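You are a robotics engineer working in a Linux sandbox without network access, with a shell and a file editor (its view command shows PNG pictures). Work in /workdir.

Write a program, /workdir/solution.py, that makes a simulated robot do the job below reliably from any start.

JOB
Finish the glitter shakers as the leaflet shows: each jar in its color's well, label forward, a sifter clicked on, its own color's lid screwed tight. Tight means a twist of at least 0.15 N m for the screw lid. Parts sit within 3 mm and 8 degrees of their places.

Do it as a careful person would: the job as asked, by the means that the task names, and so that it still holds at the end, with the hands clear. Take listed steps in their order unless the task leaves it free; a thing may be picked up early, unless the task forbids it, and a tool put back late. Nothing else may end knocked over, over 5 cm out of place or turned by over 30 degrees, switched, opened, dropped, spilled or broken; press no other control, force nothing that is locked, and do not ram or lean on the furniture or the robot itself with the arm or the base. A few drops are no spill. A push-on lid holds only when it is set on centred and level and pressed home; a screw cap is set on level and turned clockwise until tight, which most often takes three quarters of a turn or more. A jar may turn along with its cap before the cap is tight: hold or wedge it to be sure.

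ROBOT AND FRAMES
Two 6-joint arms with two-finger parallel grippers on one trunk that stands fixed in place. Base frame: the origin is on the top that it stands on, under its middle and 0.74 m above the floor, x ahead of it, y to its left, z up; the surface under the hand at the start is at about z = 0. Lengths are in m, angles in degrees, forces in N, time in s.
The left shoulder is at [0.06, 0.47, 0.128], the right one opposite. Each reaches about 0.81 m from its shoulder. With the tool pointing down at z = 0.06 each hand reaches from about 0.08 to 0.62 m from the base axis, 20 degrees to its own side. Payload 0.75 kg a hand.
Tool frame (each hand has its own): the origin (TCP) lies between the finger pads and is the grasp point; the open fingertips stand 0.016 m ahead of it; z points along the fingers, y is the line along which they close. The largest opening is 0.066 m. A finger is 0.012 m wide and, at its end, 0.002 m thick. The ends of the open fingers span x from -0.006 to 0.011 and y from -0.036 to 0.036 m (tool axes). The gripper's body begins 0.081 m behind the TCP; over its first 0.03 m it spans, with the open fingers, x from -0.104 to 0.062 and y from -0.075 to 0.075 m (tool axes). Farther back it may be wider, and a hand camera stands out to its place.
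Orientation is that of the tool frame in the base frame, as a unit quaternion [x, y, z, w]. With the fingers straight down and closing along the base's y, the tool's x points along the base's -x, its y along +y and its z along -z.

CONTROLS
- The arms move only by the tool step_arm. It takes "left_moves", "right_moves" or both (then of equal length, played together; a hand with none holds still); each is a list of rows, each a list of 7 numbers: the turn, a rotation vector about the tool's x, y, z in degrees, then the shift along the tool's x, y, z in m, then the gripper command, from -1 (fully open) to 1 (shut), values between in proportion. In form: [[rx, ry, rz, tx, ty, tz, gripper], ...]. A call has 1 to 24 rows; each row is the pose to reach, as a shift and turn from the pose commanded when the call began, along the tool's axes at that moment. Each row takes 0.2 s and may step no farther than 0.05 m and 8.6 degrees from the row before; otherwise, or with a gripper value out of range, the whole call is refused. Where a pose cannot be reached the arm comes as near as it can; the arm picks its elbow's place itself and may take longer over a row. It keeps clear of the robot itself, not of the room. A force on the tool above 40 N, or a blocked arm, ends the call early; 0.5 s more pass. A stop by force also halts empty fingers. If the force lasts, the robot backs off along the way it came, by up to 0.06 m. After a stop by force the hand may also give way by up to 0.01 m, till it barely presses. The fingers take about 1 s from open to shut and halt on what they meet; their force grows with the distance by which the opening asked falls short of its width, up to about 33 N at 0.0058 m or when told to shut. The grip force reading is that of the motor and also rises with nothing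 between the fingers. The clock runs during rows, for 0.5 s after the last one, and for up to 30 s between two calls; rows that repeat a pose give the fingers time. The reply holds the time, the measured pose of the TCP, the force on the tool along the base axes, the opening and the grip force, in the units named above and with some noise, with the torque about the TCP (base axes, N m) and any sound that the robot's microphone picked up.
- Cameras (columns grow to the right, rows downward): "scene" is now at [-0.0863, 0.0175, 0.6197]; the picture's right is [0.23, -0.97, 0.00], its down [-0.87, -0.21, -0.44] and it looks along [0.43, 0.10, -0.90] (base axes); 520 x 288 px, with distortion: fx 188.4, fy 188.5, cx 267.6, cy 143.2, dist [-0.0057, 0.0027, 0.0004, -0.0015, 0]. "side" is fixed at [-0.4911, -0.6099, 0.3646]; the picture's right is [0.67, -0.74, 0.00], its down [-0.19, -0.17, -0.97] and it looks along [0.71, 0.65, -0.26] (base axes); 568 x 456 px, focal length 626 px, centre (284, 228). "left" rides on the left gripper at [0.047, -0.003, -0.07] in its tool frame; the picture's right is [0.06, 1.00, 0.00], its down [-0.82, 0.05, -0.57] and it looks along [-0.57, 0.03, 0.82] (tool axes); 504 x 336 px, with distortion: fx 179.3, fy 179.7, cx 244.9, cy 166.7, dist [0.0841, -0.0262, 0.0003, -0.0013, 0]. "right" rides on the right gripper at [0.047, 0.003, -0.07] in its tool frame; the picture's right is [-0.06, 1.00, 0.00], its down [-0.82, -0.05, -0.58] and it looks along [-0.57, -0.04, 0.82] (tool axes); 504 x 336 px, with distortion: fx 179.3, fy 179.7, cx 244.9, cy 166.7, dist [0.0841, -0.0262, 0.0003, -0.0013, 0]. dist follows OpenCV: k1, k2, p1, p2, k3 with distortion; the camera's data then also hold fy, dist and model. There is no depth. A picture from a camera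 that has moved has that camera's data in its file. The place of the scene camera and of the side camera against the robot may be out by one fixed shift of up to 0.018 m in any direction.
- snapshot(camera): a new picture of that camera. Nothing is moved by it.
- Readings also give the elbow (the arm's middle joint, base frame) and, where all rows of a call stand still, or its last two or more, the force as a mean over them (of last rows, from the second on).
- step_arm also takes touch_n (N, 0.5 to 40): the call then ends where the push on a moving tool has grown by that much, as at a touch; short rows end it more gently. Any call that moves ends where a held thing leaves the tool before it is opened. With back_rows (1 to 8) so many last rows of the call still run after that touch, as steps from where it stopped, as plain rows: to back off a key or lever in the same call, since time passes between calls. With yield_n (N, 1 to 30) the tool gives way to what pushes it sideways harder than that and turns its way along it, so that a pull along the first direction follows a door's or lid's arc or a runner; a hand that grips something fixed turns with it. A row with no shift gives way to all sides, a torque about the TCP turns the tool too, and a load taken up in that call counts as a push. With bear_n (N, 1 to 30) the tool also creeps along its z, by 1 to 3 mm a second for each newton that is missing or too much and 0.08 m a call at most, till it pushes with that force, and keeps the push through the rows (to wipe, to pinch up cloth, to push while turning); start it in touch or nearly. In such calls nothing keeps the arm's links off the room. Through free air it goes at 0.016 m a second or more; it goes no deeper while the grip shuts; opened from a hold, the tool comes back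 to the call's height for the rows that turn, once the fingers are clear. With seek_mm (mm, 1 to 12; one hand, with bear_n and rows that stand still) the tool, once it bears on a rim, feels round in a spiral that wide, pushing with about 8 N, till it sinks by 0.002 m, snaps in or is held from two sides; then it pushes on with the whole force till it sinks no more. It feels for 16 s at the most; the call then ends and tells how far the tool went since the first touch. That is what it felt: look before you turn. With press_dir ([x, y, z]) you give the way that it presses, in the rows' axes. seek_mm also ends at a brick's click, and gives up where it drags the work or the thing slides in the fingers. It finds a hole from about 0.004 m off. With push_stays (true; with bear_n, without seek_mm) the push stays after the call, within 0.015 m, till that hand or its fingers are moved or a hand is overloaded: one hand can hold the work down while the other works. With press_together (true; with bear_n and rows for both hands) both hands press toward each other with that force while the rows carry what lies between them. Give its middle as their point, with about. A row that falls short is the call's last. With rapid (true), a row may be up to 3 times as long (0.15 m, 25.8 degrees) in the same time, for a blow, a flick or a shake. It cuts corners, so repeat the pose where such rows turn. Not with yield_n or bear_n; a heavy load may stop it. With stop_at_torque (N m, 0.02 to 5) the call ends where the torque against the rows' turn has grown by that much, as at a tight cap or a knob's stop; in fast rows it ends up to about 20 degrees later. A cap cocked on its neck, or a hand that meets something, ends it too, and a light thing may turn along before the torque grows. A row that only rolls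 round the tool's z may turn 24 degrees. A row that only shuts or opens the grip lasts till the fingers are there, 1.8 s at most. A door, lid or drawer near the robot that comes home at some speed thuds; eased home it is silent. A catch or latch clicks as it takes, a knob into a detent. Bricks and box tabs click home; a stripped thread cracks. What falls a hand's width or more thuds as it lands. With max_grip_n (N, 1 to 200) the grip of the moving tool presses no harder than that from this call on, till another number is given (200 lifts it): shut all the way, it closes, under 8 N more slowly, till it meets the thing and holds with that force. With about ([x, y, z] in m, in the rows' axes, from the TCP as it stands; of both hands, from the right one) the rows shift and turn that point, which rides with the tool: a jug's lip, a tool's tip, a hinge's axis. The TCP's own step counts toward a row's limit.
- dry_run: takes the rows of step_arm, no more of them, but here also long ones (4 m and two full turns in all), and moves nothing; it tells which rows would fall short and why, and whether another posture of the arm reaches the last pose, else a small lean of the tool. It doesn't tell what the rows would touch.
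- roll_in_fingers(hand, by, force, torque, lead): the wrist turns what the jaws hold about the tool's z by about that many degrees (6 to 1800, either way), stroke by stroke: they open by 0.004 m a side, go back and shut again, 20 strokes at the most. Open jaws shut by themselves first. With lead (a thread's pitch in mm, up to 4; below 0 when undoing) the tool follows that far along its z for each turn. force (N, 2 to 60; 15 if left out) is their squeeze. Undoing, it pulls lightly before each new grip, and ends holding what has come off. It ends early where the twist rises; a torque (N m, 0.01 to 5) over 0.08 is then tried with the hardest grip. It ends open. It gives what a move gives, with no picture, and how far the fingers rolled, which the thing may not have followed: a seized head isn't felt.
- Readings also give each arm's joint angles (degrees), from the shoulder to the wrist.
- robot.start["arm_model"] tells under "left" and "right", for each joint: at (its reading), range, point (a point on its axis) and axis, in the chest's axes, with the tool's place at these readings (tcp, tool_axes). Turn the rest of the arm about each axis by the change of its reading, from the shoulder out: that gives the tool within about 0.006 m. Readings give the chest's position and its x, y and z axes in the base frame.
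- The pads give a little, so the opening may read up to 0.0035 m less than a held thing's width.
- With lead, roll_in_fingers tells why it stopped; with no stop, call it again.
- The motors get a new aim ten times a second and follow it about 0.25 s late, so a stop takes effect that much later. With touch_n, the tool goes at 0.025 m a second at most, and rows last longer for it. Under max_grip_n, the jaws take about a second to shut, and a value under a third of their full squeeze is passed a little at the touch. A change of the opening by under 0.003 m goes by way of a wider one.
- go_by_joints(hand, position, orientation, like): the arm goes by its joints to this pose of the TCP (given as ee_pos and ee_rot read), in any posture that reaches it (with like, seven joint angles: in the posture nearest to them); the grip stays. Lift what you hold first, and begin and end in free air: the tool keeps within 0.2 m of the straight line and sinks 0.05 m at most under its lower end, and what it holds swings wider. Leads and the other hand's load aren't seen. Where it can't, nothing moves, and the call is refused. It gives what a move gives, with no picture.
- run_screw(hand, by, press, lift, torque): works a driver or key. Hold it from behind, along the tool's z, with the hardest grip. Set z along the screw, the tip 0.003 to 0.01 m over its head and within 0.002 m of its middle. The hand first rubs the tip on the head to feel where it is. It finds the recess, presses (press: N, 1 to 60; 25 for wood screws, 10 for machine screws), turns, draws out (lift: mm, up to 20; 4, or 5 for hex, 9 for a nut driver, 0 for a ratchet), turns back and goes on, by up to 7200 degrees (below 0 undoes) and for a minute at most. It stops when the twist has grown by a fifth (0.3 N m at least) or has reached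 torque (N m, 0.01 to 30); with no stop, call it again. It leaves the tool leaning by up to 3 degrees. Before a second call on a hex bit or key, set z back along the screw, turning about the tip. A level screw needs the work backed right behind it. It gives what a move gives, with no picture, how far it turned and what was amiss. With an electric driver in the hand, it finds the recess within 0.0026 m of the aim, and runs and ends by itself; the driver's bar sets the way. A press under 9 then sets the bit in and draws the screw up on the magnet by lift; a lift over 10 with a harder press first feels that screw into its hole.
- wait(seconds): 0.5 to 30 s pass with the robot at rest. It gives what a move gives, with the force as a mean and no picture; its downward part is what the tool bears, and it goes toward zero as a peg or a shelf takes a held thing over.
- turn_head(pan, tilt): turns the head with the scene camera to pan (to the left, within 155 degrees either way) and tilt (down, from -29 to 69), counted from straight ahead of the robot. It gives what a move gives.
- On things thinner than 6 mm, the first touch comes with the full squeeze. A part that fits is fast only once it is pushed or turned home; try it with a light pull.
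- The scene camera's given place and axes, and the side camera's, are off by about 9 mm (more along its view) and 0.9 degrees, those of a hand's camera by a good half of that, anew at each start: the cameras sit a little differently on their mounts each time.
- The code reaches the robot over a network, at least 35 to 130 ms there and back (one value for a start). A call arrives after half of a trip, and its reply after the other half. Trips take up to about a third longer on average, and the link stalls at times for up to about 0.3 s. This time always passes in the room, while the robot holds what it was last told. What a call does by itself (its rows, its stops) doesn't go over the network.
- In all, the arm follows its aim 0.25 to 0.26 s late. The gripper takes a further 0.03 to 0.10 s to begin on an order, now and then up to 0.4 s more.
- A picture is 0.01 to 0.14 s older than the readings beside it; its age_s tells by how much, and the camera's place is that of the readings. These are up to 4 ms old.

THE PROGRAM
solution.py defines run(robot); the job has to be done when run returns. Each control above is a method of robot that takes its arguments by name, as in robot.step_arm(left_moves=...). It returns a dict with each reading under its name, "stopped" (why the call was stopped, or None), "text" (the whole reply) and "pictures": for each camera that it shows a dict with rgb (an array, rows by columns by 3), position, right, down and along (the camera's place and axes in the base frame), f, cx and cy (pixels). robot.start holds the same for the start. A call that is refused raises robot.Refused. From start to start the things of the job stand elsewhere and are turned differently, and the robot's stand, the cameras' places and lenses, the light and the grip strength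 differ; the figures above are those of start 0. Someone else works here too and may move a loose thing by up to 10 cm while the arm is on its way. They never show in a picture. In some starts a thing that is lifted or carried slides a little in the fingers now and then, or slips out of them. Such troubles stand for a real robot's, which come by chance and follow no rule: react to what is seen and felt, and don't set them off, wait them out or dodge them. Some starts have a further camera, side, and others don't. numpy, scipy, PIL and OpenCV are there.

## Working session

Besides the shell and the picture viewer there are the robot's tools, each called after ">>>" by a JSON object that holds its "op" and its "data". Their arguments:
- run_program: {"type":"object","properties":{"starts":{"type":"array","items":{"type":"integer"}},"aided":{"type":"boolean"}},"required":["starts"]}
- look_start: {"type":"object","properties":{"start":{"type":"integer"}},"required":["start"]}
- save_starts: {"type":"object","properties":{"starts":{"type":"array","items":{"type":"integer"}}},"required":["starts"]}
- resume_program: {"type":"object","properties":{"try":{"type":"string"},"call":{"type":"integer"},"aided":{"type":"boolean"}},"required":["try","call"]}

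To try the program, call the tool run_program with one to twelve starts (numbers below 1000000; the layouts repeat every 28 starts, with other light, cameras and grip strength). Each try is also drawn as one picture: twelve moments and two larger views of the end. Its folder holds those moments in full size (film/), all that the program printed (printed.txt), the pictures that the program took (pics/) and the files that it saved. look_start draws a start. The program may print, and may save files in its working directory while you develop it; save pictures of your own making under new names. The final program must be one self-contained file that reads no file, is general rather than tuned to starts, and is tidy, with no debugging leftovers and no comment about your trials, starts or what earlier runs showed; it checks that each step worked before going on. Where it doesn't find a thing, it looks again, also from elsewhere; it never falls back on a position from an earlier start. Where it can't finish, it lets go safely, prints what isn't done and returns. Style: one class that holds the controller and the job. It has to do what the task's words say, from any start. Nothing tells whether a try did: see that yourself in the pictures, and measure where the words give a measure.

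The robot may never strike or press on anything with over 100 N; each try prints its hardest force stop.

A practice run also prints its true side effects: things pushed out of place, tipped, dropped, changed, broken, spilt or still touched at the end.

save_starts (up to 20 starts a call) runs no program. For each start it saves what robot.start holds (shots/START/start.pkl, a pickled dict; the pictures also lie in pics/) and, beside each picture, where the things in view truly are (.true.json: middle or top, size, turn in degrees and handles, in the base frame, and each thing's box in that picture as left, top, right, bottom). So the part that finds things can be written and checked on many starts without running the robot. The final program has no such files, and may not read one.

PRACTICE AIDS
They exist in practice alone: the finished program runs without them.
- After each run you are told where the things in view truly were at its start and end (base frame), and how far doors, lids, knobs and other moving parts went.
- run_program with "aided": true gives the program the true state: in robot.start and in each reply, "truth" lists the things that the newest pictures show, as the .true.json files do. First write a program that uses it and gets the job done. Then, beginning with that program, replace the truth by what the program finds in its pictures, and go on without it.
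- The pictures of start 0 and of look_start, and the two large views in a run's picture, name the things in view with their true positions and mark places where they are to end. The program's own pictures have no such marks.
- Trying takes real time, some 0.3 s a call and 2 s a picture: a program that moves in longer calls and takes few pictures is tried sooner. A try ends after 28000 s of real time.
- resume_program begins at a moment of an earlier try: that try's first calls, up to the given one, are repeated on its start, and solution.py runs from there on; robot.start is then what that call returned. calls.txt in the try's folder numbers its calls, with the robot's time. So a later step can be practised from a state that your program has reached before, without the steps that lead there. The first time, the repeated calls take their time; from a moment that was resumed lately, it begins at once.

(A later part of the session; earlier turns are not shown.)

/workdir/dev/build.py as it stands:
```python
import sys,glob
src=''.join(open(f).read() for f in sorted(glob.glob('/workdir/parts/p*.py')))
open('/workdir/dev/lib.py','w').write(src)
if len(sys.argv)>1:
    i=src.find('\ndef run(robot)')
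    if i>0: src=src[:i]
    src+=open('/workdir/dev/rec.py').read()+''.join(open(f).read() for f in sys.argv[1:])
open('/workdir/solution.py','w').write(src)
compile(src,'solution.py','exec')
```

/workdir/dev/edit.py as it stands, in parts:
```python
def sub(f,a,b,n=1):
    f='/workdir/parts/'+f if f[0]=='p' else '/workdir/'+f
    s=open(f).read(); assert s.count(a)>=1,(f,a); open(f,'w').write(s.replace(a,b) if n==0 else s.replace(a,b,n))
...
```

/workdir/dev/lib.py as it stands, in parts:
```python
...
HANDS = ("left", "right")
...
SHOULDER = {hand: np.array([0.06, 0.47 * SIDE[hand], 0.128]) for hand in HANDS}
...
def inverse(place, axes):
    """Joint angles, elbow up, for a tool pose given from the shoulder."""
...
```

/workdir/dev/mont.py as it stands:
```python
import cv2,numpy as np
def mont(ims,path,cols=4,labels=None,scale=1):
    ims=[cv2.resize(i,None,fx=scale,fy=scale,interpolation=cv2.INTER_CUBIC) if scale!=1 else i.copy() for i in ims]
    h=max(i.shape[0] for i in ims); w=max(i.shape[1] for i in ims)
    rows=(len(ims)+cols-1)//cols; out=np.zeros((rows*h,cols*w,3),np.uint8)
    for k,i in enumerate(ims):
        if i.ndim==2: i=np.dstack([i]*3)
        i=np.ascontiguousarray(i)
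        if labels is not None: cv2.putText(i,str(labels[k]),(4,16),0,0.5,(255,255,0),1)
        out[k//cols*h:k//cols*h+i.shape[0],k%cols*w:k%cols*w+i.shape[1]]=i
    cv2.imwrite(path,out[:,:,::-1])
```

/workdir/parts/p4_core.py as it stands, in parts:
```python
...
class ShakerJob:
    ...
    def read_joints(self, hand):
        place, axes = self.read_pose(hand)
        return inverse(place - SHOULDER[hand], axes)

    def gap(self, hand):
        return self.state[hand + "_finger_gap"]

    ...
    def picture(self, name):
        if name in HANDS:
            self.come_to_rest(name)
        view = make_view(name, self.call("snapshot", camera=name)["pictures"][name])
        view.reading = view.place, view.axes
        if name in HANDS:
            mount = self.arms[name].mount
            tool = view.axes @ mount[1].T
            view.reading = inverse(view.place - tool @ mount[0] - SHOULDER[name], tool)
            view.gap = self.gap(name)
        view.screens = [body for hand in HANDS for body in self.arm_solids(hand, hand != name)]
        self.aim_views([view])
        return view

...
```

```bash
cd /workdir && cat parts/p2_vision.py parts/p3_find.py
```

```text
# ---------------------------------------------------------------------------------------------
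# Pictures and outlines. An outline is an array of points, each with the direction of its edge.


REVERSED = np.array([1, 1, 1, -1, -1, -1])


def make_view(name, picture):
    """A picture with its camera's data and a map of the directions of its edges."""
    rgb = np.asarray(picture["rgb"], np.float32)
    axes = Rotation.from_matrix(np.array([picture["right"], picture["down"], picture["along"]]).T).as_matrix()
    place = np.array(picture["position"], float)
    view = Record(name=name, smooth=cv2.GaussianBlur(rgb, (0, 0), 0.6), place=place, axes=axes,
                  focal=np.array([picture["f"], picture.get("fy", picture["f"])]),
                  centre=np.array([picture["cx"], picture["cy"]]) - 0.25,
                  dist=np.array(picture.get("dist", np.zeros(5)), float), clear=np.ones(rgb.shape[:2], bool))
    view.grain = edge_directions(view.smooth)
    colours = view.smooth[::4, ::4].reshape(-1, 3)
    view.cast = np.median(tint(colours[colours.min(1) > np.percentile(colours.min(1), 70)]), 0)
    return view


def edge_directions(image, faint=0.12):
    """Per pixel, the doubled angle of the colour gradient as a vector: about 1 long on a clear edge."""
    level = np.log(image + 20)
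    across, down = cv2.Sobel(level, cv2.CV_32F, 1, 0), cv2.Sobel(level, cv2.CV_32F, 0, 1)
    xx, xy, yy = (across * across).sum(2), (across * down).sum(2), (down * down).sum(2)
    return np.dstack([xx - yy, 2 * xy]) / (xx + yy + faint)[..., None]


def doubled(normals):
    x, y = normals[..., 0], normals[..., 1]
    return np.stack([x * x - y * y, 2 * x * y], -1)


def project(view, points):
    """Pixels of points in the base frame; those behind the camera or far aside land off the picture."""
    local = (points - view.place) @ view.axes
    depth = np.maximum(local[..., 2], 1e-4)
    x, y = local[..., 0] / depth, local[..., 1] / depth
    k1, k2, p1, p2, k3 = view.dist
    r2 = np.minimum(x * x + y * y, 3.0)
    gain = 1 + r2 * (k1 + r2 * (k2 + r2 * k3))
    bent = np.stack([x * gain + 2 * p1 * x * y + p2 * (r2 + 2 * x * x),
                     y * gain + 2 * p2 * x * y + p1 * (r2 + 2 * y * y)], -1)
    return np.where(local[..., 2:] > 0.005, np.clip(bent * view.focal + view.centre, -3000, 3000), -3000)


def sample(image, pixels):
    """The image's values at pixels (any array of column, row), between pixel centres as well."""
    flat = pixels.reshape(-1, 2).astype(np.float32)
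    padded = np.zeros((len(flat) // 1024 * 1024 + 1024, 2), np.float32)
    padded[:len(flat)] = flat
    out = cv2.remap(image, padded.reshape(-1, 1024, 2), None, cv2.INTER_LINEAR, borderMode=cv2.BORDER_REPLICATE)
    channels = 1 if image.ndim == 2 else image.shape[2]
    return out.reshape(-1, channels)[:len(flat)].reshape(pixels.shape[:-1] + image.shape[2:])


def in_picture(view, pixels):
    rows, columns = view.clear.shape
    u, v = np.round(pixels[..., 0]).astype(int), np.round(pixels[..., 1]).astype(int)
    inside = (u > 2) & (u < columns - 3) & (v > 2) & (v < rows - 3)
    return inside & view.clear[np.clip(v, 0, rows - 1), np.clip(u, 0, columns - 1)]


def hidden(eye, points, solids):
    """Which points have one of the solids between them and the eye."""
    out = np.zeros(points.shape[:-1], bool)
    for body in near(solids, np.vstack([points.reshape(-1, 3), eye]), 0):
        axes = body[3:12].reshape(3, 3)
        start, ray = (points - body[:3]) @ axes, (eye - points) @ axes + 1e-9
        half = body[12:15] + [body[15], body[15], 0]
        low, high = (-half - start) / ray, (half - start) / ray
        enter = np.maximum(np.minimum(low, high).max(-1), 0)
        leave = np.minimum(np.maximum(low, high).min(-1), 1)
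        through = leave > enter + 1e-3
        if not body[12]:
            closest = -(start[..., :2] * ray[..., :2]).sum(-1) / (ray[..., :2] ** 2).sum(-1)
            through &= norm(start[..., :2] + np.clip(closest, enter, leave)[..., None] * ray[..., :2]) < body[15]
        out |= through
    return out


def line(start, end, step, margin=0.08):
    start, end = np.array(start, float), np.array(end, float)
    share = np.linspace(margin, 1 - margin, max(3, int(norm(end - start) / step)))[:, None]
    return np.c_[start + (end - start) * share, np.tile((end - start) / norm(end - start), (len(share), 1))]


def loop(corners, step):
    return np.vstack([line(a, b, step) for a, b in zip(corners, np.roll(corners, -1, 0))])


def rectangle(half_x, half_y, z, step, x=0.0):
    return loop([[x - half_x, -half_y, z], [x + half_x, -half_y, z], [x + half_x, half_y, z], [x - half_x, half_y, z]],
                step)


def ring(radius, z, count=36):
    angles = np.arange(count) * 2 * np.pi / count
    return np.c_[heading(angles) * radius + UP * z, heading(angles + np.pi / 2)]


def well_offset(index):
    return np.array([WELL_PITCH * (index - 1.5), 0, 0])


def jar_body(eye):
    """The silhouette of a jar's body, a box with rounded edges, seen from eye (in the jar's frame)."""
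    fillet, half = 0.003, np.array([JAR_HALF, JAR_HALF, JAR_SHOULDER / 2])
    middle, edges = UP * half[2], []
    for along, first, second in (np.roll(np.eye(3), k, 0) for k in range(3)):
        for a, b in ((first, second), (first, -second), (-first, second), (-first, -second)):
            if ((eye - middle) @ a > half @ first) != ((eye - middle) @ b > half @ second):
                edge = line(middle + (a + b - along) * (half - fillet), middle + (a + b + along) * (half - fillet), 0.005)
                normal = np.cross(along, eye - edge[:, :3])
                sign = np.sign(normal @ (a + b))[:, None]
                edges.append(np.c_[edge[:, :3] + fillet * sign * normal / norm(normal)[:, None], edge[:, 3:] * sign])
    body = np.vstack(edges)
    return body[~hidden(eye, body[:, :3], [cylinder(UP * JAR_SHOULDER, NECK_RADIUS + 0.001, 0.017)])]


def drum(eye, radius, height):
    """The silhouette of a cylinder: an arc of each end, and the two sides that join them."""
    ends = [ring(radius, 0) * REVERSED, ring(radius, height)]
    edges = [end[(end[:, :2] @ eye[:2] > radius**2) != beyond] for end, beyond in zip(ends, (eye[2] < 0, eye[2] > height))]
    for side in (-1, 1) if norm(eye[:2]) > radius else ():
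        foot = radius * heading(bearing(eye) + side * np.arccos(radius / norm(eye[:2])))
        edges.append(line(*[foot, foot + UP * height][::-side], 0.003))
    return np.vstack(edges)


def outline(thing, eye):
    """The edges by which a thing is known, in its own frame, seen from eye in that frame."""
    if thing.kind == "caddy":
        wells = [rectangle(WELL_HALF, WELL_HALF, CADDY[2], 0.006, well_offset(k)[0]) * REVERSED
                 for k in range(4)]
        return np.vstack([rectangle(*CADDY, 0.007)] + wells)
    if thing.kind == "tray":
        edges = rectangle(*thing.half, TRAY_RIM - 0.0005, 0.012)
        edges[np.cross(eye - edges[:, :3], edges[:, 3:])[:, 2] > 0, 2] = 0.003
        return edges
    if thing.kind == "leaflet":
        foot, top = SHEET
        return loop([foot * [-1, 1, 1], foot, top, top * [-1, 1, 1]], 0.012)
    if thing.kind == "jar":
        mouth = ring(RADIUS["jar"], HEIGHT["jar"])
        return np.vstack([mouth[(mouth[:, :2] @ eye[:2] > 0) | (eye[2] > HEIGHT["jar"])], jar_body(eye)])
    if thing.tip == ON_SIDE:
        return drum(eye, RADIUS[thing.kind], HEIGHT[thing.kind])
    if thing.tip == UPSIDE_DOWN:
        return ring(RADIUS[thing.kind], 0) * REVERSED
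    return ring(RADIUS[thing.kind], HEIGHT[thing.kind])


def finger_corners(gap, side, length):
    """A finger's silhouette in the tool frame: up its outer edge, its two tip corners, up its inner edge."""
    outer, inner = np.array([0.0091, 0, 0.0161]), np.array([-0.0009, -0.0002, 0.0156])
    corners = np.array([outer + length * np.array([0.169, 0.54, -1]), outer,
                        inner, inner + length * np.array([-0.365, 0.102, -1])])
    return (corners + [0, gap / 2, 0]) * [1, side, 1]


def finger_outline(gap):
    corners = [finger_corners(gap, side, 0.02)[::side] for side in (-1, 1)]
    return np.vstack([line(a, b, 0.0018, 0.15) for finger in corners for a, b in zip(finger, finger[1:])])


def mask_fingers(view, tool, gap, margin):
    covered = np.zeros(view.clear.shape, np.uint8)
    rows, columns = covered.shape
    for side in (-1, 1):
        shape = project(view, finger_corners(gap, side, 0.05) @ tool[1].T + tool[0])
        inner = shape[3] + 3 * (shape[3] - shape[2])
        border = columns / 2 + side * columns
        shape = np.vstack([[border, shape[0, 1]], shape, inner, [border, 2 * rows]])
        cv2.fillPoly(covered, [np.round(shape).astype(np.int32)], 1)
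    view.clear = cv2.dilate(covered, np.ones((2 * margin + 1,) * 2, np.uint8)) == 0


def drawn(view, edges, place, axes):
    """Where an outline at that pose lies in the picture: its points, pixels and their normals."""
    points = apply(axes[..., None, :, :], edges[:, :3]) + place[..., None, :]
    pixels = project(view, points)
    along = project(view, points + 1e-4 * apply(axes[..., None, :, :], edges[:, 3:])) - pixels
    return points, pixels, along[..., ::-1] * [-1, 1] / (norm(along)[..., None] + 1e-12)


def agreement(view, edges, places, axes, blur):
    """How well the picture's edges follow an outline at each of many poses, from about 0 to 1."""
    grain = cv2.GaussianBlur(view.grain, (0, 0), blur) if blur else view.grain
    _, pixels, normals = drawn(view, edges, places, axes)
    return ((sample(grain, pixels) * doubled(normals)).sum(-1) * in_picture(view, pixels)).mean(-1)


def nearest_edges(view, pixels, normals, reach):
    """Along each normal, the offset of the clearest colour step within reach, and its strength."""
    steps = np.arange(-reach - 1, reach + 1.01, 0.5)
    across = pixels[:, None] + steps[:, None] * normals[:, None]
    along = normals[:, None, ::-1] * [-1, 1]
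    profile = sum(sample(view.smooth, across + k * along) for k in (-1, 0, 1)) / 3
    slope = norm(profile[:, 2:] - profile[:, :-2])
    before, here, after = slope[:, :-2], slope[:, 1:-1], slope[:, 2:]
    merit = np.where((here >= after) & (here > before), np.sqrt(here) * np.exp(-0.5 * (steps[2:-2] / reach) ** 2), 0)
    best = (np.arange(len(pixels)), merit.argmax(1))
    shift = (before - after)[best] / np.minimum((before - 2 * here + after)[best], -1e-6)
    return steps[2:-2][best[1]] + 0.25 * np.clip(shift, -1, 1), np.where(merit[best] > 0, here[best], 0)


def fit_outline(view, edges, place, axes, doubt, reaches=(3, 2, 1.5, 1.5)):
    """Move an outline onto the picture's edges, by about doubt (shift and turn) at most.

    Gives the pose, the share of the outline that found an edge, and what the picture alone says
    about the pose as weights and pull: a further change d costs d.weights.d - 2 pull.d.
    """
    stiffness = np.diag(1 / np.r_[doubt, 0.2] ** 2)
    moved = np.zeros(7)
    for reach in reaches:
        _, pixels, normals = drawn(view, edges, place, axes)
        offsets, strength = nearest_edges(view, pixels, normals, reach)
        targets = pixels + offsets[:, None] * normals
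        trust = in_picture(view, pixels) * strength**2 / (strength**2 + 5**2)
        for _ in range(3):
            points = edges[:, :3] @ axes.T + place
            pixels = project(view, points)
            misses = ((targets - pixels) * normals).sum(1) - moved[6]
            slopes = ((project(view, points + 1e-5 * np.eye(3)[:, None]) - pixels) * normals).sum(2).T / 1e-5
            slopes = np.c_[slopes, np.cross(points - place, slopes), np.ones(len(points))]
            weighted = slopes.T * trust / (1 + (misses / (0.4 * reach)) ** 2) ** 2 / 0.4**2
            weights, pull = weighted @ slopes, weighted @ misses
            step = np.linalg.solve(weights + stiffness, pull - stiffness @ moved)
            place, axes, moved = place + step[:3], rotation(step[3:6]) @ axes, moved + step
    pull = pull - weights @ step
    bloom = weights[:6, 6] / (weights[6, 6] + stiffness[6, 6])
    share = np.mean((np.abs(misses) < 0.8) & (trust > 0.35))
    return Record(place=place, axes=axes, share=share, merit=(share + agreement(view, edges, place, axes, 0)) / 2,
                  weights=weights[:6, :6] - np.outer(bloom, weights[6, :6]),
                  pull=pull[:6] - bloom * (pull[6] - stiffness[6, 6] * moved[6]))


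def best_place(view, edges, place, axes, reach):
    """The place, up to reach aside on the same level, at which an outline fits best."""
    step = max(norm(place - view.place) / view.focal[0], reach / 14)
    steps = step * np.arange(-np.ceil(reach / step), np.ceil(reach / step) + 1)
    shifts = np.stack(np.meshgrid(steps, steps, [0]), -1).reshape(-1, 3)
    merit = agreement(view, edges, place + shifts, axes, 0.7)
    return place + shifts[np.argmax(merit - 0.06 * (norm(shifts) / steps[-1]) ** 2)]


def tint(colours):
    """Red and blue against green, on a log scale: the same in bright and in dim light."""
    level = np.log(colours + 12)
    return level[..., [0, 2]] - level[..., 1:2]


# ---------------------------------------------------------------------------------------------
# Finding things. A picture is laid flat on a level grid, where outlines keep their size.


def level_grid(low, high, step):
    x, y = np.meshgrid(np.arange(low[0], high[0], step), np.arange(low[1], high[1], step), indexing="ij")
    return np.stack([x, y, np.zeros_like(x)], -1)


def laid_flat(view, points, screens=()):
    """The directions of the picture's edges at a level grid of points, and which of these it shows."""
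    pixels = project(view, points)
    image = sample(view.smooth, pixels)
    seen = in_picture(view, pixels).astype(np.uint8)
    coarse = ~hidden(view.place, points[2::4, 2::4], screens)
    seen &= cv2.resize(coarse.astype(np.uint8), seen.shape[::-1], interpolation=cv2.INTER_NEAREST)
    return edge_directions(image) * seen[..., None], seen.astype(np.float32)


def level_match(grain, seen, edges, yaw, step):
    """For a level outline centred on each cell: how well the edges follow it, and what share of it shows."""
    points, along = edges[:, :3] @ turn(2, yaw).T, edges[:, 3:] @ turn(2, yaw).T
    half = int(norm(points[:, :2]).max() / step) + 1
    cells = tuple((np.round(points[:, :2] / step).astype(int) + half).T)
    kernel = np.zeros((2 * half + 1, 2 * half + 1, 3), np.float32)
    np.add.at(kernel, cells, np.c_[doubled(along[:, :2] * [1, -1]), np.ones(len(edges))] / len(edges))
    sums = [cv2.filter2D(layer, -1, kernel[..., k], borderType=cv2.BORDER_CONSTANT)
            for k, layer in enumerate((grain[..., 0], grain[..., 1], seen))]
    return sums[0] + sums[1], sums[2]


def find_level(view, thing, yaws, middle, reach, taken=(), step=0.004):
    """The place within reach of a middle, and the yaw, at which the caddy or a tray fits best, and how well."""
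    edges = outline(thing, None) if thing.kind == "caddy" else rectangle(*thing.half, TRAY_RIM / 2, 0.006)
    border = reach + norm(thing.half)
    grid = level_grid(middle - border, middle + border, step)
    grain, seen = laid_flat(view, grid + UP * edges[0, 2])
    grain = cv2.GaussianBlur(grain, (0, 0), 0.8)
    allowed = (np.abs(grid[..., :2] - middle) <= reach).all(-1) & (distance_to(taken, grid) > 0.03)
    merit = np.array([level_match(grain, seen, edges, yaw, step)[0] * allowed for yaw in yaws])
    best = np.unravel_index(merit.argmax(), merit.shape)
    return grid[best[1:]], yaws[best[0]], merit[best]


def plan_of(kind, tip):
    """A part's outline from straight above, round its middle, and the yaws at which that differs."""
    if tip != ON_SIDE:
        return ring(RADIUS[kind], HEIGHT[kind], 72), np.zeros(1)
    if kind == "jar":
        middle = (JAR_SHOULDER - HEIGHT[kind]) / 2
        return rectangle(JAR_SHOULDER / 2, JAR_HALF, 1.6 * JAR_HALF, 0.002, middle), np.arange(0, 360, 15) * DEG
    return rectangle(HEIGHT[kind] / 2, RADIUS[kind], 1.4 * RADIUS[kind], 0.002), np.arange(0, 360, 20) * DEG


def likely_places(views, grid, kind, tip, screens, count):
    """The cells of a grid over which the views together best show such a part, each with a yaw."""
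    edges, yaws = plan_of(kind, tip)
    step, tops = grid[1, 0, 0] - grid[0, 0, 0], grid + UP * (edges[0, 2] + TRAY_FLOOR / 2)
    total, weights = np.zeros((2, len(yaws)) + grid.shape[:2], np.float32)
    for view in views:
        sharp = sharpness(view, tops)
        if sharp.any():
            window = tuple(slice(max(cells.min() - 4, 0), cells.max() + 5) for cells in np.nonzero(sharp))
            grain, seen = laid_flat(view, tops[window], screens)
            for k, yaw in enumerate(yaws):
                match, share = level_match(grain, seen, edges, yaw, step)
                weight = sharp[window] * (share > 0.5)
                total[k][window] += weight * cv2.dilate(match, np.ones((3, 3)))
                weights[k][window] += weight * share
    merits = total / (weights + 0.15)
    merit, found = cv2.GaussianBlur(merits.max(0), (0, 0), 1), []
    while len(found) < count and merit.max() > 0.25:
        best = np.unravel_index(merit.argmax(), merit.shape)
        found.append((grid[best], yaws[merits[:, best[0], best[1]].argmax()]))
        merit[norm(grid - grid[best]) < 0.016] = 0
    return found


def sharpness(view, points):
    """How much a view counts at these points of the table: 1 from close above, 0 from far or aslant."""
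    away = norm(points - view.place)
    size = away / view.focal[0] * np.sqrt(away / np.maximum(view.place[2] - points[..., 2], 0.01))
    return np.clip(0.002 / size, 0, 1) ** 3 * (size < (0.0035 if view.name in HANDS else 0.006))


def find_leaflet(view):
    """The place and yaw of the leaflet, which stands behind the work and faces the robot."""
    edges = outline(Record(kind="leaflet"), None)[::2]
    places = level_grid([0.44, -0.2], [0.74, 0.22], 0.008).reshape(-1, 3)
    yaws = np.arange(-105, -74, 3) * DEG
    merit = np.array([agreement(view, edges, places, turn(2, yaw), 1.5) for yaw in yaws])
    best = np.unravel_index(merit.argmax(), merit.shape)
    return places[best[1]], yaws[best[0]]


def find_heaps(view, known):
    """Cylinders that cover the large coloured things, such as cloth, which are none of the known ones."""
    step = 0.005
    grid = level_grid(*TABLE, step) + UP * 0.025
    pixels = project(view, grid)
    coloured = norm(tint(sample(view.smooth, pixels)) - view.cast) > 0.25
    coloured &= in_picture(view, pixels) & ~hidden(view.place, grid, known) & (grid[..., 0] > 0)
    depth = step * cv2.distanceTransform(cv2.medianBlur(coloured.astype(np.uint8), 5), cv2.DIST_L2, 5)
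    count, blobs = cv2.connectedComponents((depth > 0.015).astype(np.uint8))
    depth *= np.isin(blobs, [k for k in range(1, count) if depth[blobs == k].max() > 0.045])
    heaps = []
    while len(heaps) < 12 and depth.max() > 0:
        best = np.unravel_index(depth.argmax(), depth.shape)
        heaps.append(cylinder(grid[best] * [1, 1, 0], depth[best] + 0.01, min(0.025 + depth[best], 0.075)))
        depth[norm(grid - grid[best]) < depth[best]] = 0
    return heaps
```

```bash
cd /workdir; ls; ls dev; cat dev/trace.py dev/plantest.py
```

```text
dev
parts
parts_011
pics
runs
shots
solution.py
start0
tmp
aid.py
aims.py
ana.py
ba.py
ba2.py
ba3.py
base.py
build.py
calview.py
edit.py
exp1.py
exp2.py
exp3.py
exp4.py
exp6.py
full.py
held.py
kin.py
labels.py
lib.py
mont.py
offsurvey.py
pics.py
plantest.py
plot.py
rec.py
replay.py
slides.py
t1.py
t10.py
t11.py
t2.py
t3.py
t4.py
t5.py
t6.py
t7.py
t8.py
t9.py
tl.py
torque.py
trace.py
truepose.py
vis.py

def nm(t): return t.kind[:3] + (t.colour or '')[:2] + ('' if not getattr(t, 'tip', 0) else '@%d' % t.tip)
TN = {'jar': 'glitter jar', 'sifter': 'sifter', 'lid': 'screw lid', 'caddy': 'shaker caddy'}
class Traced(ShakerJob):
    def say(s, *a): print('#%d %.0fs' % (len(s.robot.log), s.state['time']), *a, flush=True)
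    def true(s, kind, p, flat=False):
        T = [t for t in s.robot.truth or [] if t['name'] == TN[kind]]
        return min(T, key=lambda t: norm((np.array(t['centre']) - p) * [1, 1, 0.3]), default=None)
    def survey(s):
        super().survey(); s.say('survey', [a.fingers_known for a in s.arms.values()], ' '.join('%s(%.0f,%.0f)' % (nm(t), *(t.place[:2] * 1e3)) for t in s.things), 'heaps', len(s.heaps))
    def fit(s, view, thing, reach):
        s.lastfit = super().fit(view, thing, reach); return s.lastfit
    def locate(s, view, thing, reach):
        p = thing.place.copy(); ok = super().locate(view, thing, reach); f = s.lastfit
        s.say('  locate', nm(thing), ok, f and '%.2f' % f.merit, (thing.place - p) * 1e3, 'z %.1f' % (thing.place[2] * 1e3)); return ok
    def see_load(s, view):
        arm = s.arms[view.name]; h = arm.hold; super().see_load(view); k = arm.hold; s.delta = (k[0] - h[0]) * 1e3
        s.say('  load', 'UNSEEN' if k is h else '', s.delta)
    def line_up(s, hand, index, yaw):
        s.index = index; return super().line_up(hand, index, yaw)
    def offset(s, hand, axes):
        part, index = s.arms[hand].load, s.index; foot, fr = s.load_pose(hand)
        a = s.true(part.kind, foot + UP * HEIGHT[part.kind] / 2)
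        under = KINDS[KINDS.index(part.kind) - 1] if part.kind != 'jar' else 'caddy'
        b = s.true(under, s.caddy.place if under == 'caddy' else s.seat_of(under, index) + UP * HEIGHT[under] / 2)
        if a and b:
            c = np.array(b['centre']) + (turn(2, b['yaw'] * DEG) @ well_offset(index) if under == 'caddy' else 0)
            s.say('  TRUE', part.kind, hand, 'off', ((np.array(a['centre']) - c) @ axes)[:2] * 1e3, 'gap %.0f' % ((a['foot_top_z'][0] - b['foot_top_z'][1]) * 1e3), 'tilt', a['tilt'], 'yaw %.0f' % (wrap((a['yaw'] - b['yaw']) * DEG) / DEG) if under == 'caddy' else '', 'load', s.delta)
    def take(s, part, grip):
        s.say('TAKE', nm(part), grip.hand, 'for', s.errand, 'gap %.0f h %.1f pitch %.0f' % (grip.gap * 1e3, grip.height * 1e3, np.arccos(-np.clip(grip.hold[1][2, 2], -1, 1)) / DEG), part.place * 1e3); return super().take(part, grip)
    def shut_on(s, hand, kind):
        ok = super().shut_on(hand, kind); s.say('  shut', ok, '%.1f' % (s.gap(hand) * 1e3), 'gf %.0f' % s.state[hand + '_grip_force']); return ok
    def lower(s, hand, place, axes, heights):
        if list(heights) == [-0.003]: s.offset(hand, axes)
        r = super().lower(hand, place, axes, heights); s.say('  lower', np.array(heights) * 1e3, 'off', (s.pose(hand)[0] - place) @ axes * [1e3, 1e3, -1e3], 'Fz %.1f' % s.state[hand + '_wrist_force'][2], 'snap' * ('heard' in s.state['text'])); return r
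    def roll(s, hand, angle, pace, *a, **k):
        j = s.read_joints(hand)[5]; r = super().roll(hand, angle, pace, *a, **k)
        s.say('  roll %.0f got %.1f' % (angle / DEG, (s.read_joints(hand)[5] - j) / DEG), 'z %.1f' % (s.pose(hand)[0][2] * 1e3), 'T', np.array(r[hand + '_torque']), 'F', np.array(r[hand + '_wrist_force']), 'gap %.1f' % (s.gap(hand) * 1e3), 'STOP' * bool(r['stopped']), [l for l in r['text'].split('\n') if 'heard' in l] or ''); return r
    def screw(s, hand, lid):
        super().screw(hand, lid); s.say('  TIGHT after %.0f' % (lid.turned / DEG), s.true('lid', lid.place), s.true('caddy', lid.place)); s.last = hand, lid
    def stand(s, hand, stood): s.say('STAND', nm(stood), stood.place * 1e3); return super().stand(hand, stood)
    def deliver(s, hand, index): s.say('DELIVER', index); return super().deliver(hand, index)
    def look_for_label(s, jar):
        s.say('LABEL', nm(jar), jar.label); super().look_for_label(jar); s.say('  label', jar.label)
    def forget(s, part): s.say('  forget', nm(part)); super().forget(part)
    def take_stock(s, views, region):
        super().take_stock(views, region); s.say('  stock', len(views), ' '.join('%s(%.0f,%.0f)' % (nm(t), *(t.place[:2] * 1e3)) for t in s.loose_parts()))
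    def recover(s, trouble):
        s.say('TROUBLE', trouble); s.notes.append('#%d %s' % (len(s.robot.log), trouble))
        if len(s.notes) > MOST_TROUBLES: raise SystemError('too many troubles')
        super().recover(trouble)
    def fetch(s, *a):
        pickle.dump({k: v for k, v in vars(s).items() if k not in ('robot', 'state')}, open('state%04d.pkl' % len(s.robot.log), 'wb'))
        return super().fetch(*a)
MOST_TROUBLES = 8
def main(J):
    J.work(); J.finish()
def run(robot):
    import sys
    so = sys.stdout; sys.stdout = open('out.txt', 'w')
    r = Rec(robot); J = Traced(r); J.notes = []
    try: main(J)
    except Exception: traceback.print_exc(file=so, limit=-2); traceback.print_exc(file=sys.stdout)
    sys.stdout.close(); sys.stdout = so
    print(sum(t.home for t in J.things), 'home;', '; '.join(J.notes)[:400])
    r.save(errors=J.errors)
"""Plan the whole job on the true layouts, without a robot."""
import sys,time; sys.path.insert(0,'/workdir/dev')
exec(open('/workdir/dev/offsurvey.py').read().split("if __name__")[0])
def truth(lay):
    T={}
    for f in glob.glob(f'/workdir/shots/{lay}/pics/*.true.json'):
        for t in json.load(open(f))['things']: T[(t['name'],tuple(t['centre']))]=t
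    return list(T.values())
class Dummy:
    def __init__(s,lay): s.start=pickle.load(open(f'/workdir/shots/{lay}/start.pkl','rb'))
def model(lay):
    J=ShakerJob(Dummy(lay)); n={'jar':0,'lid':0}
    for t in truth(lay):
        k=NAMES.get(t['name'])
        if not k: continue
        th=J.add_thing(k,[*t['centre'][:2],t['foot_top_z'][0]],t['yaw']*DEG,half=np.array(t['size'][:2])/2)
        if k=='caddy': J.caddy=th
        if k in n: th.colour=COLOURS[(n[k]+lay)%4]; n[k]+=1; th.label[0]=1

    P={h:station(h,*PARKED,.25) for h in HANDS}; J.pose=lambda h:P[h]; G={h:OPEN for h in HANDS}; J.gap=lambda h:G[h]; J.log=[]
    def drive(h,p,a): P[h]=(p[-1],a[-1])
    J.drive=drive
    fw=J.find_way
    def find_way(h,a,b):
        r=fw(h,a,b)
        if r[1]>0: J.log.append('[lack %.0f room %.0f]'%(r[1]*1e3,r[2]*1e3))
        return r
    J.find_way=find_way
    def take(part,g):
        h=g.hand; G[h]=g.gap; p,a=J.grip_pose(g,part); J.travel(h,p+UP*HOVER[part.kind],a); P[h]=(p+UP*.015,a); G[h]=GRIPPED[part.kind]
        room=J.grip_room(h,part,p,a,g.gap); pitch=np.arccos(-a[2,2].clip(-1,1))/DEG
        J.log.append(h[0]+part.kind[0].upper()+('^' if g.height!=GRIP_HEIGHTS[part.kind][0] else '')+('(p%.0f)'%pitch if pitch>1 else '')+('(r%.1f)'%(room*1e3) if room<.003 else ''))
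        arm=J.arms[h]; arm.load=part; arm.hold=g.hold; part.label=np.roll(part.label,-round(g.turn/(np.pi/2)))
    def put(h,place,yaw,tip,seat,up):
        arm=J.arms[h]; part=arm.load; p,a=tool_for(arm.hold,place,upright(yaw,tip))
        J.travel(h,*((p+UP*up,a) if seat is None else J.raised(h,p+a@PEEK[part.kind],a,0))); seat is None or J.travel(h,p+UP*(.045 if part.kind=="jar" else .03),a); arm.load=None; part.seat=seat; part.home=seat is not None; J.set_place(part,place,yaw,tip); G[h]=WIDTH[part.kind]+.009
        P[h]=(p,a)
        if part.kind=='lid' and seat is not None:
            J.read_joints=lambda h:J.joints_for(h,*P[h]); r=np.diff(J.wrist_range(h,part))[0]/DEG
            if r<320: J.log.append('{%.0f}'%r)
        P[h]=J.raised(h,p,a,p[2]+HOVER[part.kind])
    J.take=take; J.stand=lambda h,s:(put(h,s.place,s.yaw,s.tip,None,.025),J.log.append('>'))
    J.insert=lambda h,i,y:put(h,J.seat_of('jar',i),y,0,i,.043); J.click_on=lambda h,i,y:put(h,J.seat_of('sifter',i),y,0,i,0); J.set_on=lambda h,i,y:put(h,J.seat_of('lid',i),y,0,i,0)
    J.screw=lambda *a:None; J.survey=lambda:None; J.search=lambda:J.log.append('SEARCH'); J.recover=lambda t:None
    return J
if __name__=='__main__':
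    for lay in map(int,sys.argv[1:]):
        t0=time.process_time(); J=model(lay); J.work(); J.use(None)
        print(lay,len(J.things),'%.0fs'%(time.process_time()-t0),sum(t.home for t in J.things),' '.join(J.log),flush=True)
```

```bash
cd /workdir && cat dev/offsurvey.py dev/t9.py dev/edit.py dev/replay.py; ls shots/13 shots/13/pics; ls runs | tr '\n' ' '
```

```text
"""Offline survey on recorded views; compares with the truth."""
import sys,time; sys.path.insert(0,'/workdir/dev')
exec(open('/workdir/dev/lib.py').read())
from replay import *
from mont import mont
np.set_printoptions(precision=2, suppress=True, linewidth=200)
NAMES = {'shaker caddy': 'caddy', 'glitter jar': 'jar', 'sifter': 'sifter', 'screw lid': 'lid', 'shaker leaflet': 'leaflet', 'lid tray': 'tray', 'jar tray': 'tray'}
def surveyed(run):
    R=Replay(run); J=ShakerJob(R); V=R.views(J,59)
    def got(W): J.aim_views(W); return W
    J.glide=lambda *a:None; J.overview=lambda *a:got(V[:1])[0]; J.sweep=lambda h,z:got([v for v in V if v.name==h])
    J.survey()
    return J,V,R.truth()
def overlay(v,pts,im=None,scale=2,col=(255,0,0)):
    if im is None: im=cv2.resize(np.clip(v.smooth*(200/np.percentile(v.smooth,85)),0,255).astype(np.uint8),None,fx=scale,fy=scale,interpolation=cv2.INTER_CUBIC)
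    for p in project(v,pts): cv2.circle(im,tuple(((p+.5)*scale-.5).round().astype(int).tolist()),1,col,-1)
    return im
def compare(J,T):
    out=[]
    for t in J.things:
        x=min([x for x in T if NAMES.get(x['name'])==t.kind],key=lambda x:norm((x['centre']-t.place)[:2]),default=None)
        if x is None: out.append(t.kind+'?'); continue
        d=norm((x['centre']-t.place)[:2])*1000; s='%s%s %.0f'%(t.kind[0],(t.colour or '')[:2],d)
        if t.kind=='caddy': s+='/%.0f'%(wrap(t.yaw-x['yaw']*DEG)/DEG)
        if t.kind=='jar':
            f=J.label_turn(t); e=wrap(t.yaw+t.label.argmax()*np.pi/2-x['yaw']*DEG)/DEG
            s+='/%s%.0f(%.1f)'%('?' if f is None else '',e,np.diff(np.sort(t.label)[-2:])[0])
        out.append(s)
    return ' '.join(out)
if __name__=='__main__':
    ims=[]
    for s in sys.argv[1:]:
        t0=time.process_time(); J,V,T=surveyed(f'009_start{s}')
        print(s,'%.0fs'%(time.process_time()-t0),len(J.things),[a.fingers_known for a in J.arms.values()],compare(J,T),'heaps',len(J.heaps),flush=True)
        pts=[drawn(V[0],outline(t,(V[0].place-t.place)@axes_of(t)),t.place,axes_of(t))[0] for t in J.things]+[ring(h[15],h[2]*2)[:,:3]+h[:3]*[1,1,0] for h in J.heaps]
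        cv2.imwrite(f'/workdir/tmp/sv{s}.png',overlay(V[0],np.vstack(pts),scale=1)[...,::-1])
        del J.glide,J.overview,J.sweep; J.robot=None; pickle.dump((vars(J),T),open(f'/workdir/tmp/sv{s}.pkl','wb'))
import sys; sys.path.insert(0,'/workdir/dev')
exec(open('/workdir/dev/lib.py').read())
from replay import *
from mont import mont
np.set_printoptions(precision=3,suppress=True,linewidth=200)
R=Replay('013_start125'); J=ShakerJob(R); J.errors=R.L['errors']
for n in (405,411,417,423,443,449,455,461,467):
    J.state=R.log[n-1][2]; p,a=J.pose('right'); b=hand_balls(J.gap('right')); x=(p+b[:,:3]@a.T)[:,0]+b[:,3]; k=x.argmax()
    print(n,'%.3f'%x.max(),b[k],a[0],'yaw %.0f'%(yaw_of(a)/DEG))
ims=[];lab=[]
for run in ('013_start125','013_start112','013_start118','013_start120','013_start124','013_start135'):
    R=Replay(run); J=ShakerJob(R); J.errors=R.L['errors']; n=min(R.files); R.n=n; v=J.picture('scene')
    g=level_grid([-0.2,-0.9],[0.95,0.9],0.003); im=sample(v.smooth,project(v,g))*in_picture(v,project(v,g))[...,None]
    im=np.ascontiguousarray(np.clip(im*1.2,0,255).astype(np.uint8)[::-1,::-1])
    for x in (0.6,0.7,0.8): im[int((0.95-x)/0.003),::6]=(255,0,0)
    for y in (-.6,0,.6): im[::6,int((0.9-y)/0.003)]=(255,0,0)
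    ims.append(im); lab.append(run)
mont(ims,'/workdir/tmp/a.png',3,lab)
def sub(f,a,b,n=1):
    f='/workdir/parts/'+f if f[0]=='p' else '/workdir/'+f
    s=open(f).read(); assert s.count(a)>=1,(f,a); open(f,'w').write(s.replace(a,b) if n==0 else s.replace(a,b,n))
def between(f,a,b,new):
    f='/workdir/parts/'+f if f[0]=='p' else '/workdir/'+f
    s=open(f).read(); i=s.index(a); j=s.index(b,i+1) if b else len(s); open(f,'w').write(s[:i]+new+s[j:])
"""Offline robot that replays a run's log; pictures come from its folder."""
import pickle,glob,json,sys
import numpy as np
from PIL import Image
def load_pic(f):
    d=json.load(open(f[:-4]+'.json')); d['rgb']=np.array(Image.open(f).convert('RGB')); return d
class Refused(Exception): pass
class Replay:
    Refused=Refused
    def __init__(s,run):
        run=glob.glob(f'/workdir/runs/{run}')[0]; s.run=run
        s.L=pickle.load(open(f'{run}/log.pkl','rb')); s.log=s.L['log']; s.n=0
        fs=[f for f in sorted(glob.glob(f'{run}/pics/*.png'),key=lambda f:int(f.split('/')[-1].split('_')[0])) if '/000_' not in f]
        s.files=dict(zip([n for n,l in enumerate(s.log) if l[0]=='snapshot'],fs))
        s.start=dict(s.L['start']); s.start['pictures']={h:load_pic(f'{run}/pics/000_{h}.png') for h in('left','right','scene')}
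    def reply(s,n):
        name,k,r=s.log[n]; r=dict(r)
        if name=='snapshot': r['pictures']={k['camera']:load_pic(s.files[n])}
        return r
    def snapshot(s,camera): return s.reply(s.n)
    def views(s,J,upto=10**9,first=0):
        out=[]
        for n,(name,k,r) in enumerate(s.log[:upto]):
            if isinstance(r,str): continue
            if 'left_ee_pos' in r: J.state=r
            if name=='snapshot' and n>=first: s.n=n; v=J.picture(k['camera']); v.n=n+1; out.append(v)
        return out
    def truth(s):
        T={}
        lay=int(s.run.split('start')[-1])%28
        srcs=[json.load(open(f)) for f in glob.glob(f'/workdir/shots/{lay}/pics/*.true.json')]
        srcs=[j['things'] if isinstance(j,dict) else j for j in srcs]+[r.get('truth') or [] for _,_,r in s.log[:58] if not isinstance(r,str)]
        for j in srcs:
            for t in j:
                if 'size' in t and not any(k[0]==t['name'] and np.linalg.norm(np.array(k[1])-t['centre'])<.01 for k in T): T[(t['name'],tuple(t['centre']))]=t
        return list(T.values())
shots/13:
pics
start.pkl

shots/13/pics:
000_left.json
000_left.png
000_left.true.json
000_right.json
000_right.png
000_right.true.json
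000_scene.json
000_scene.png
000_scene.true.json
000_side.json
000_side.png
000_side.true.json
003_start0 004_start0 004_start24 004_start5 005_start16 005_start22 005_start3 005_start6 006_start1 006_start19 006_start3 007_start0 007_start1 007_start17 007_start19 008_start1 008_start19 008_start6 009_start28 009_start30 009_start31 009_start32 009_start33 009_start35 009_start37 009_start39 009_start44 009_start48 009_start52 009_start55 010_start57 010_start61 010_start75 011_start100 011_start102 011_start103 011_start104 011_start109 011_start110 011_start111 011_start86 011_start87 011_start88 011_start93 011_start98 012_start98 013_start112 013_start118 013_start119 013_start120 013_start122 013_start123 013_start124 013_start125 013_start127 013_start129 013_start133 013_start135 
```

```bash
cd /workdir && export OMP_NUM_THREADS=1 && python3 - <<'E'
exec(open('dev/edit.py').read())
sub('p4_core.py','''        view.reading = view.place, view.axes
        if name in HANDS:
            mount = self.arms[name].mount
            tool = view.axes @ mount[1].T
            view.reading = inverse(view.place - tool @ mount[0] - SHOULDER[name], tool)
            view.gap = self.gap(name)
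''','''        view.reading = view.place, view.axes
        if name in HANDS:
            view.reading, view.gap = self.read_joints(name), self.gap(name)
''')
E
python3 dev/build.py && python3 dev/t9.py >/dev/null; echo ok
```

```text
ok
```

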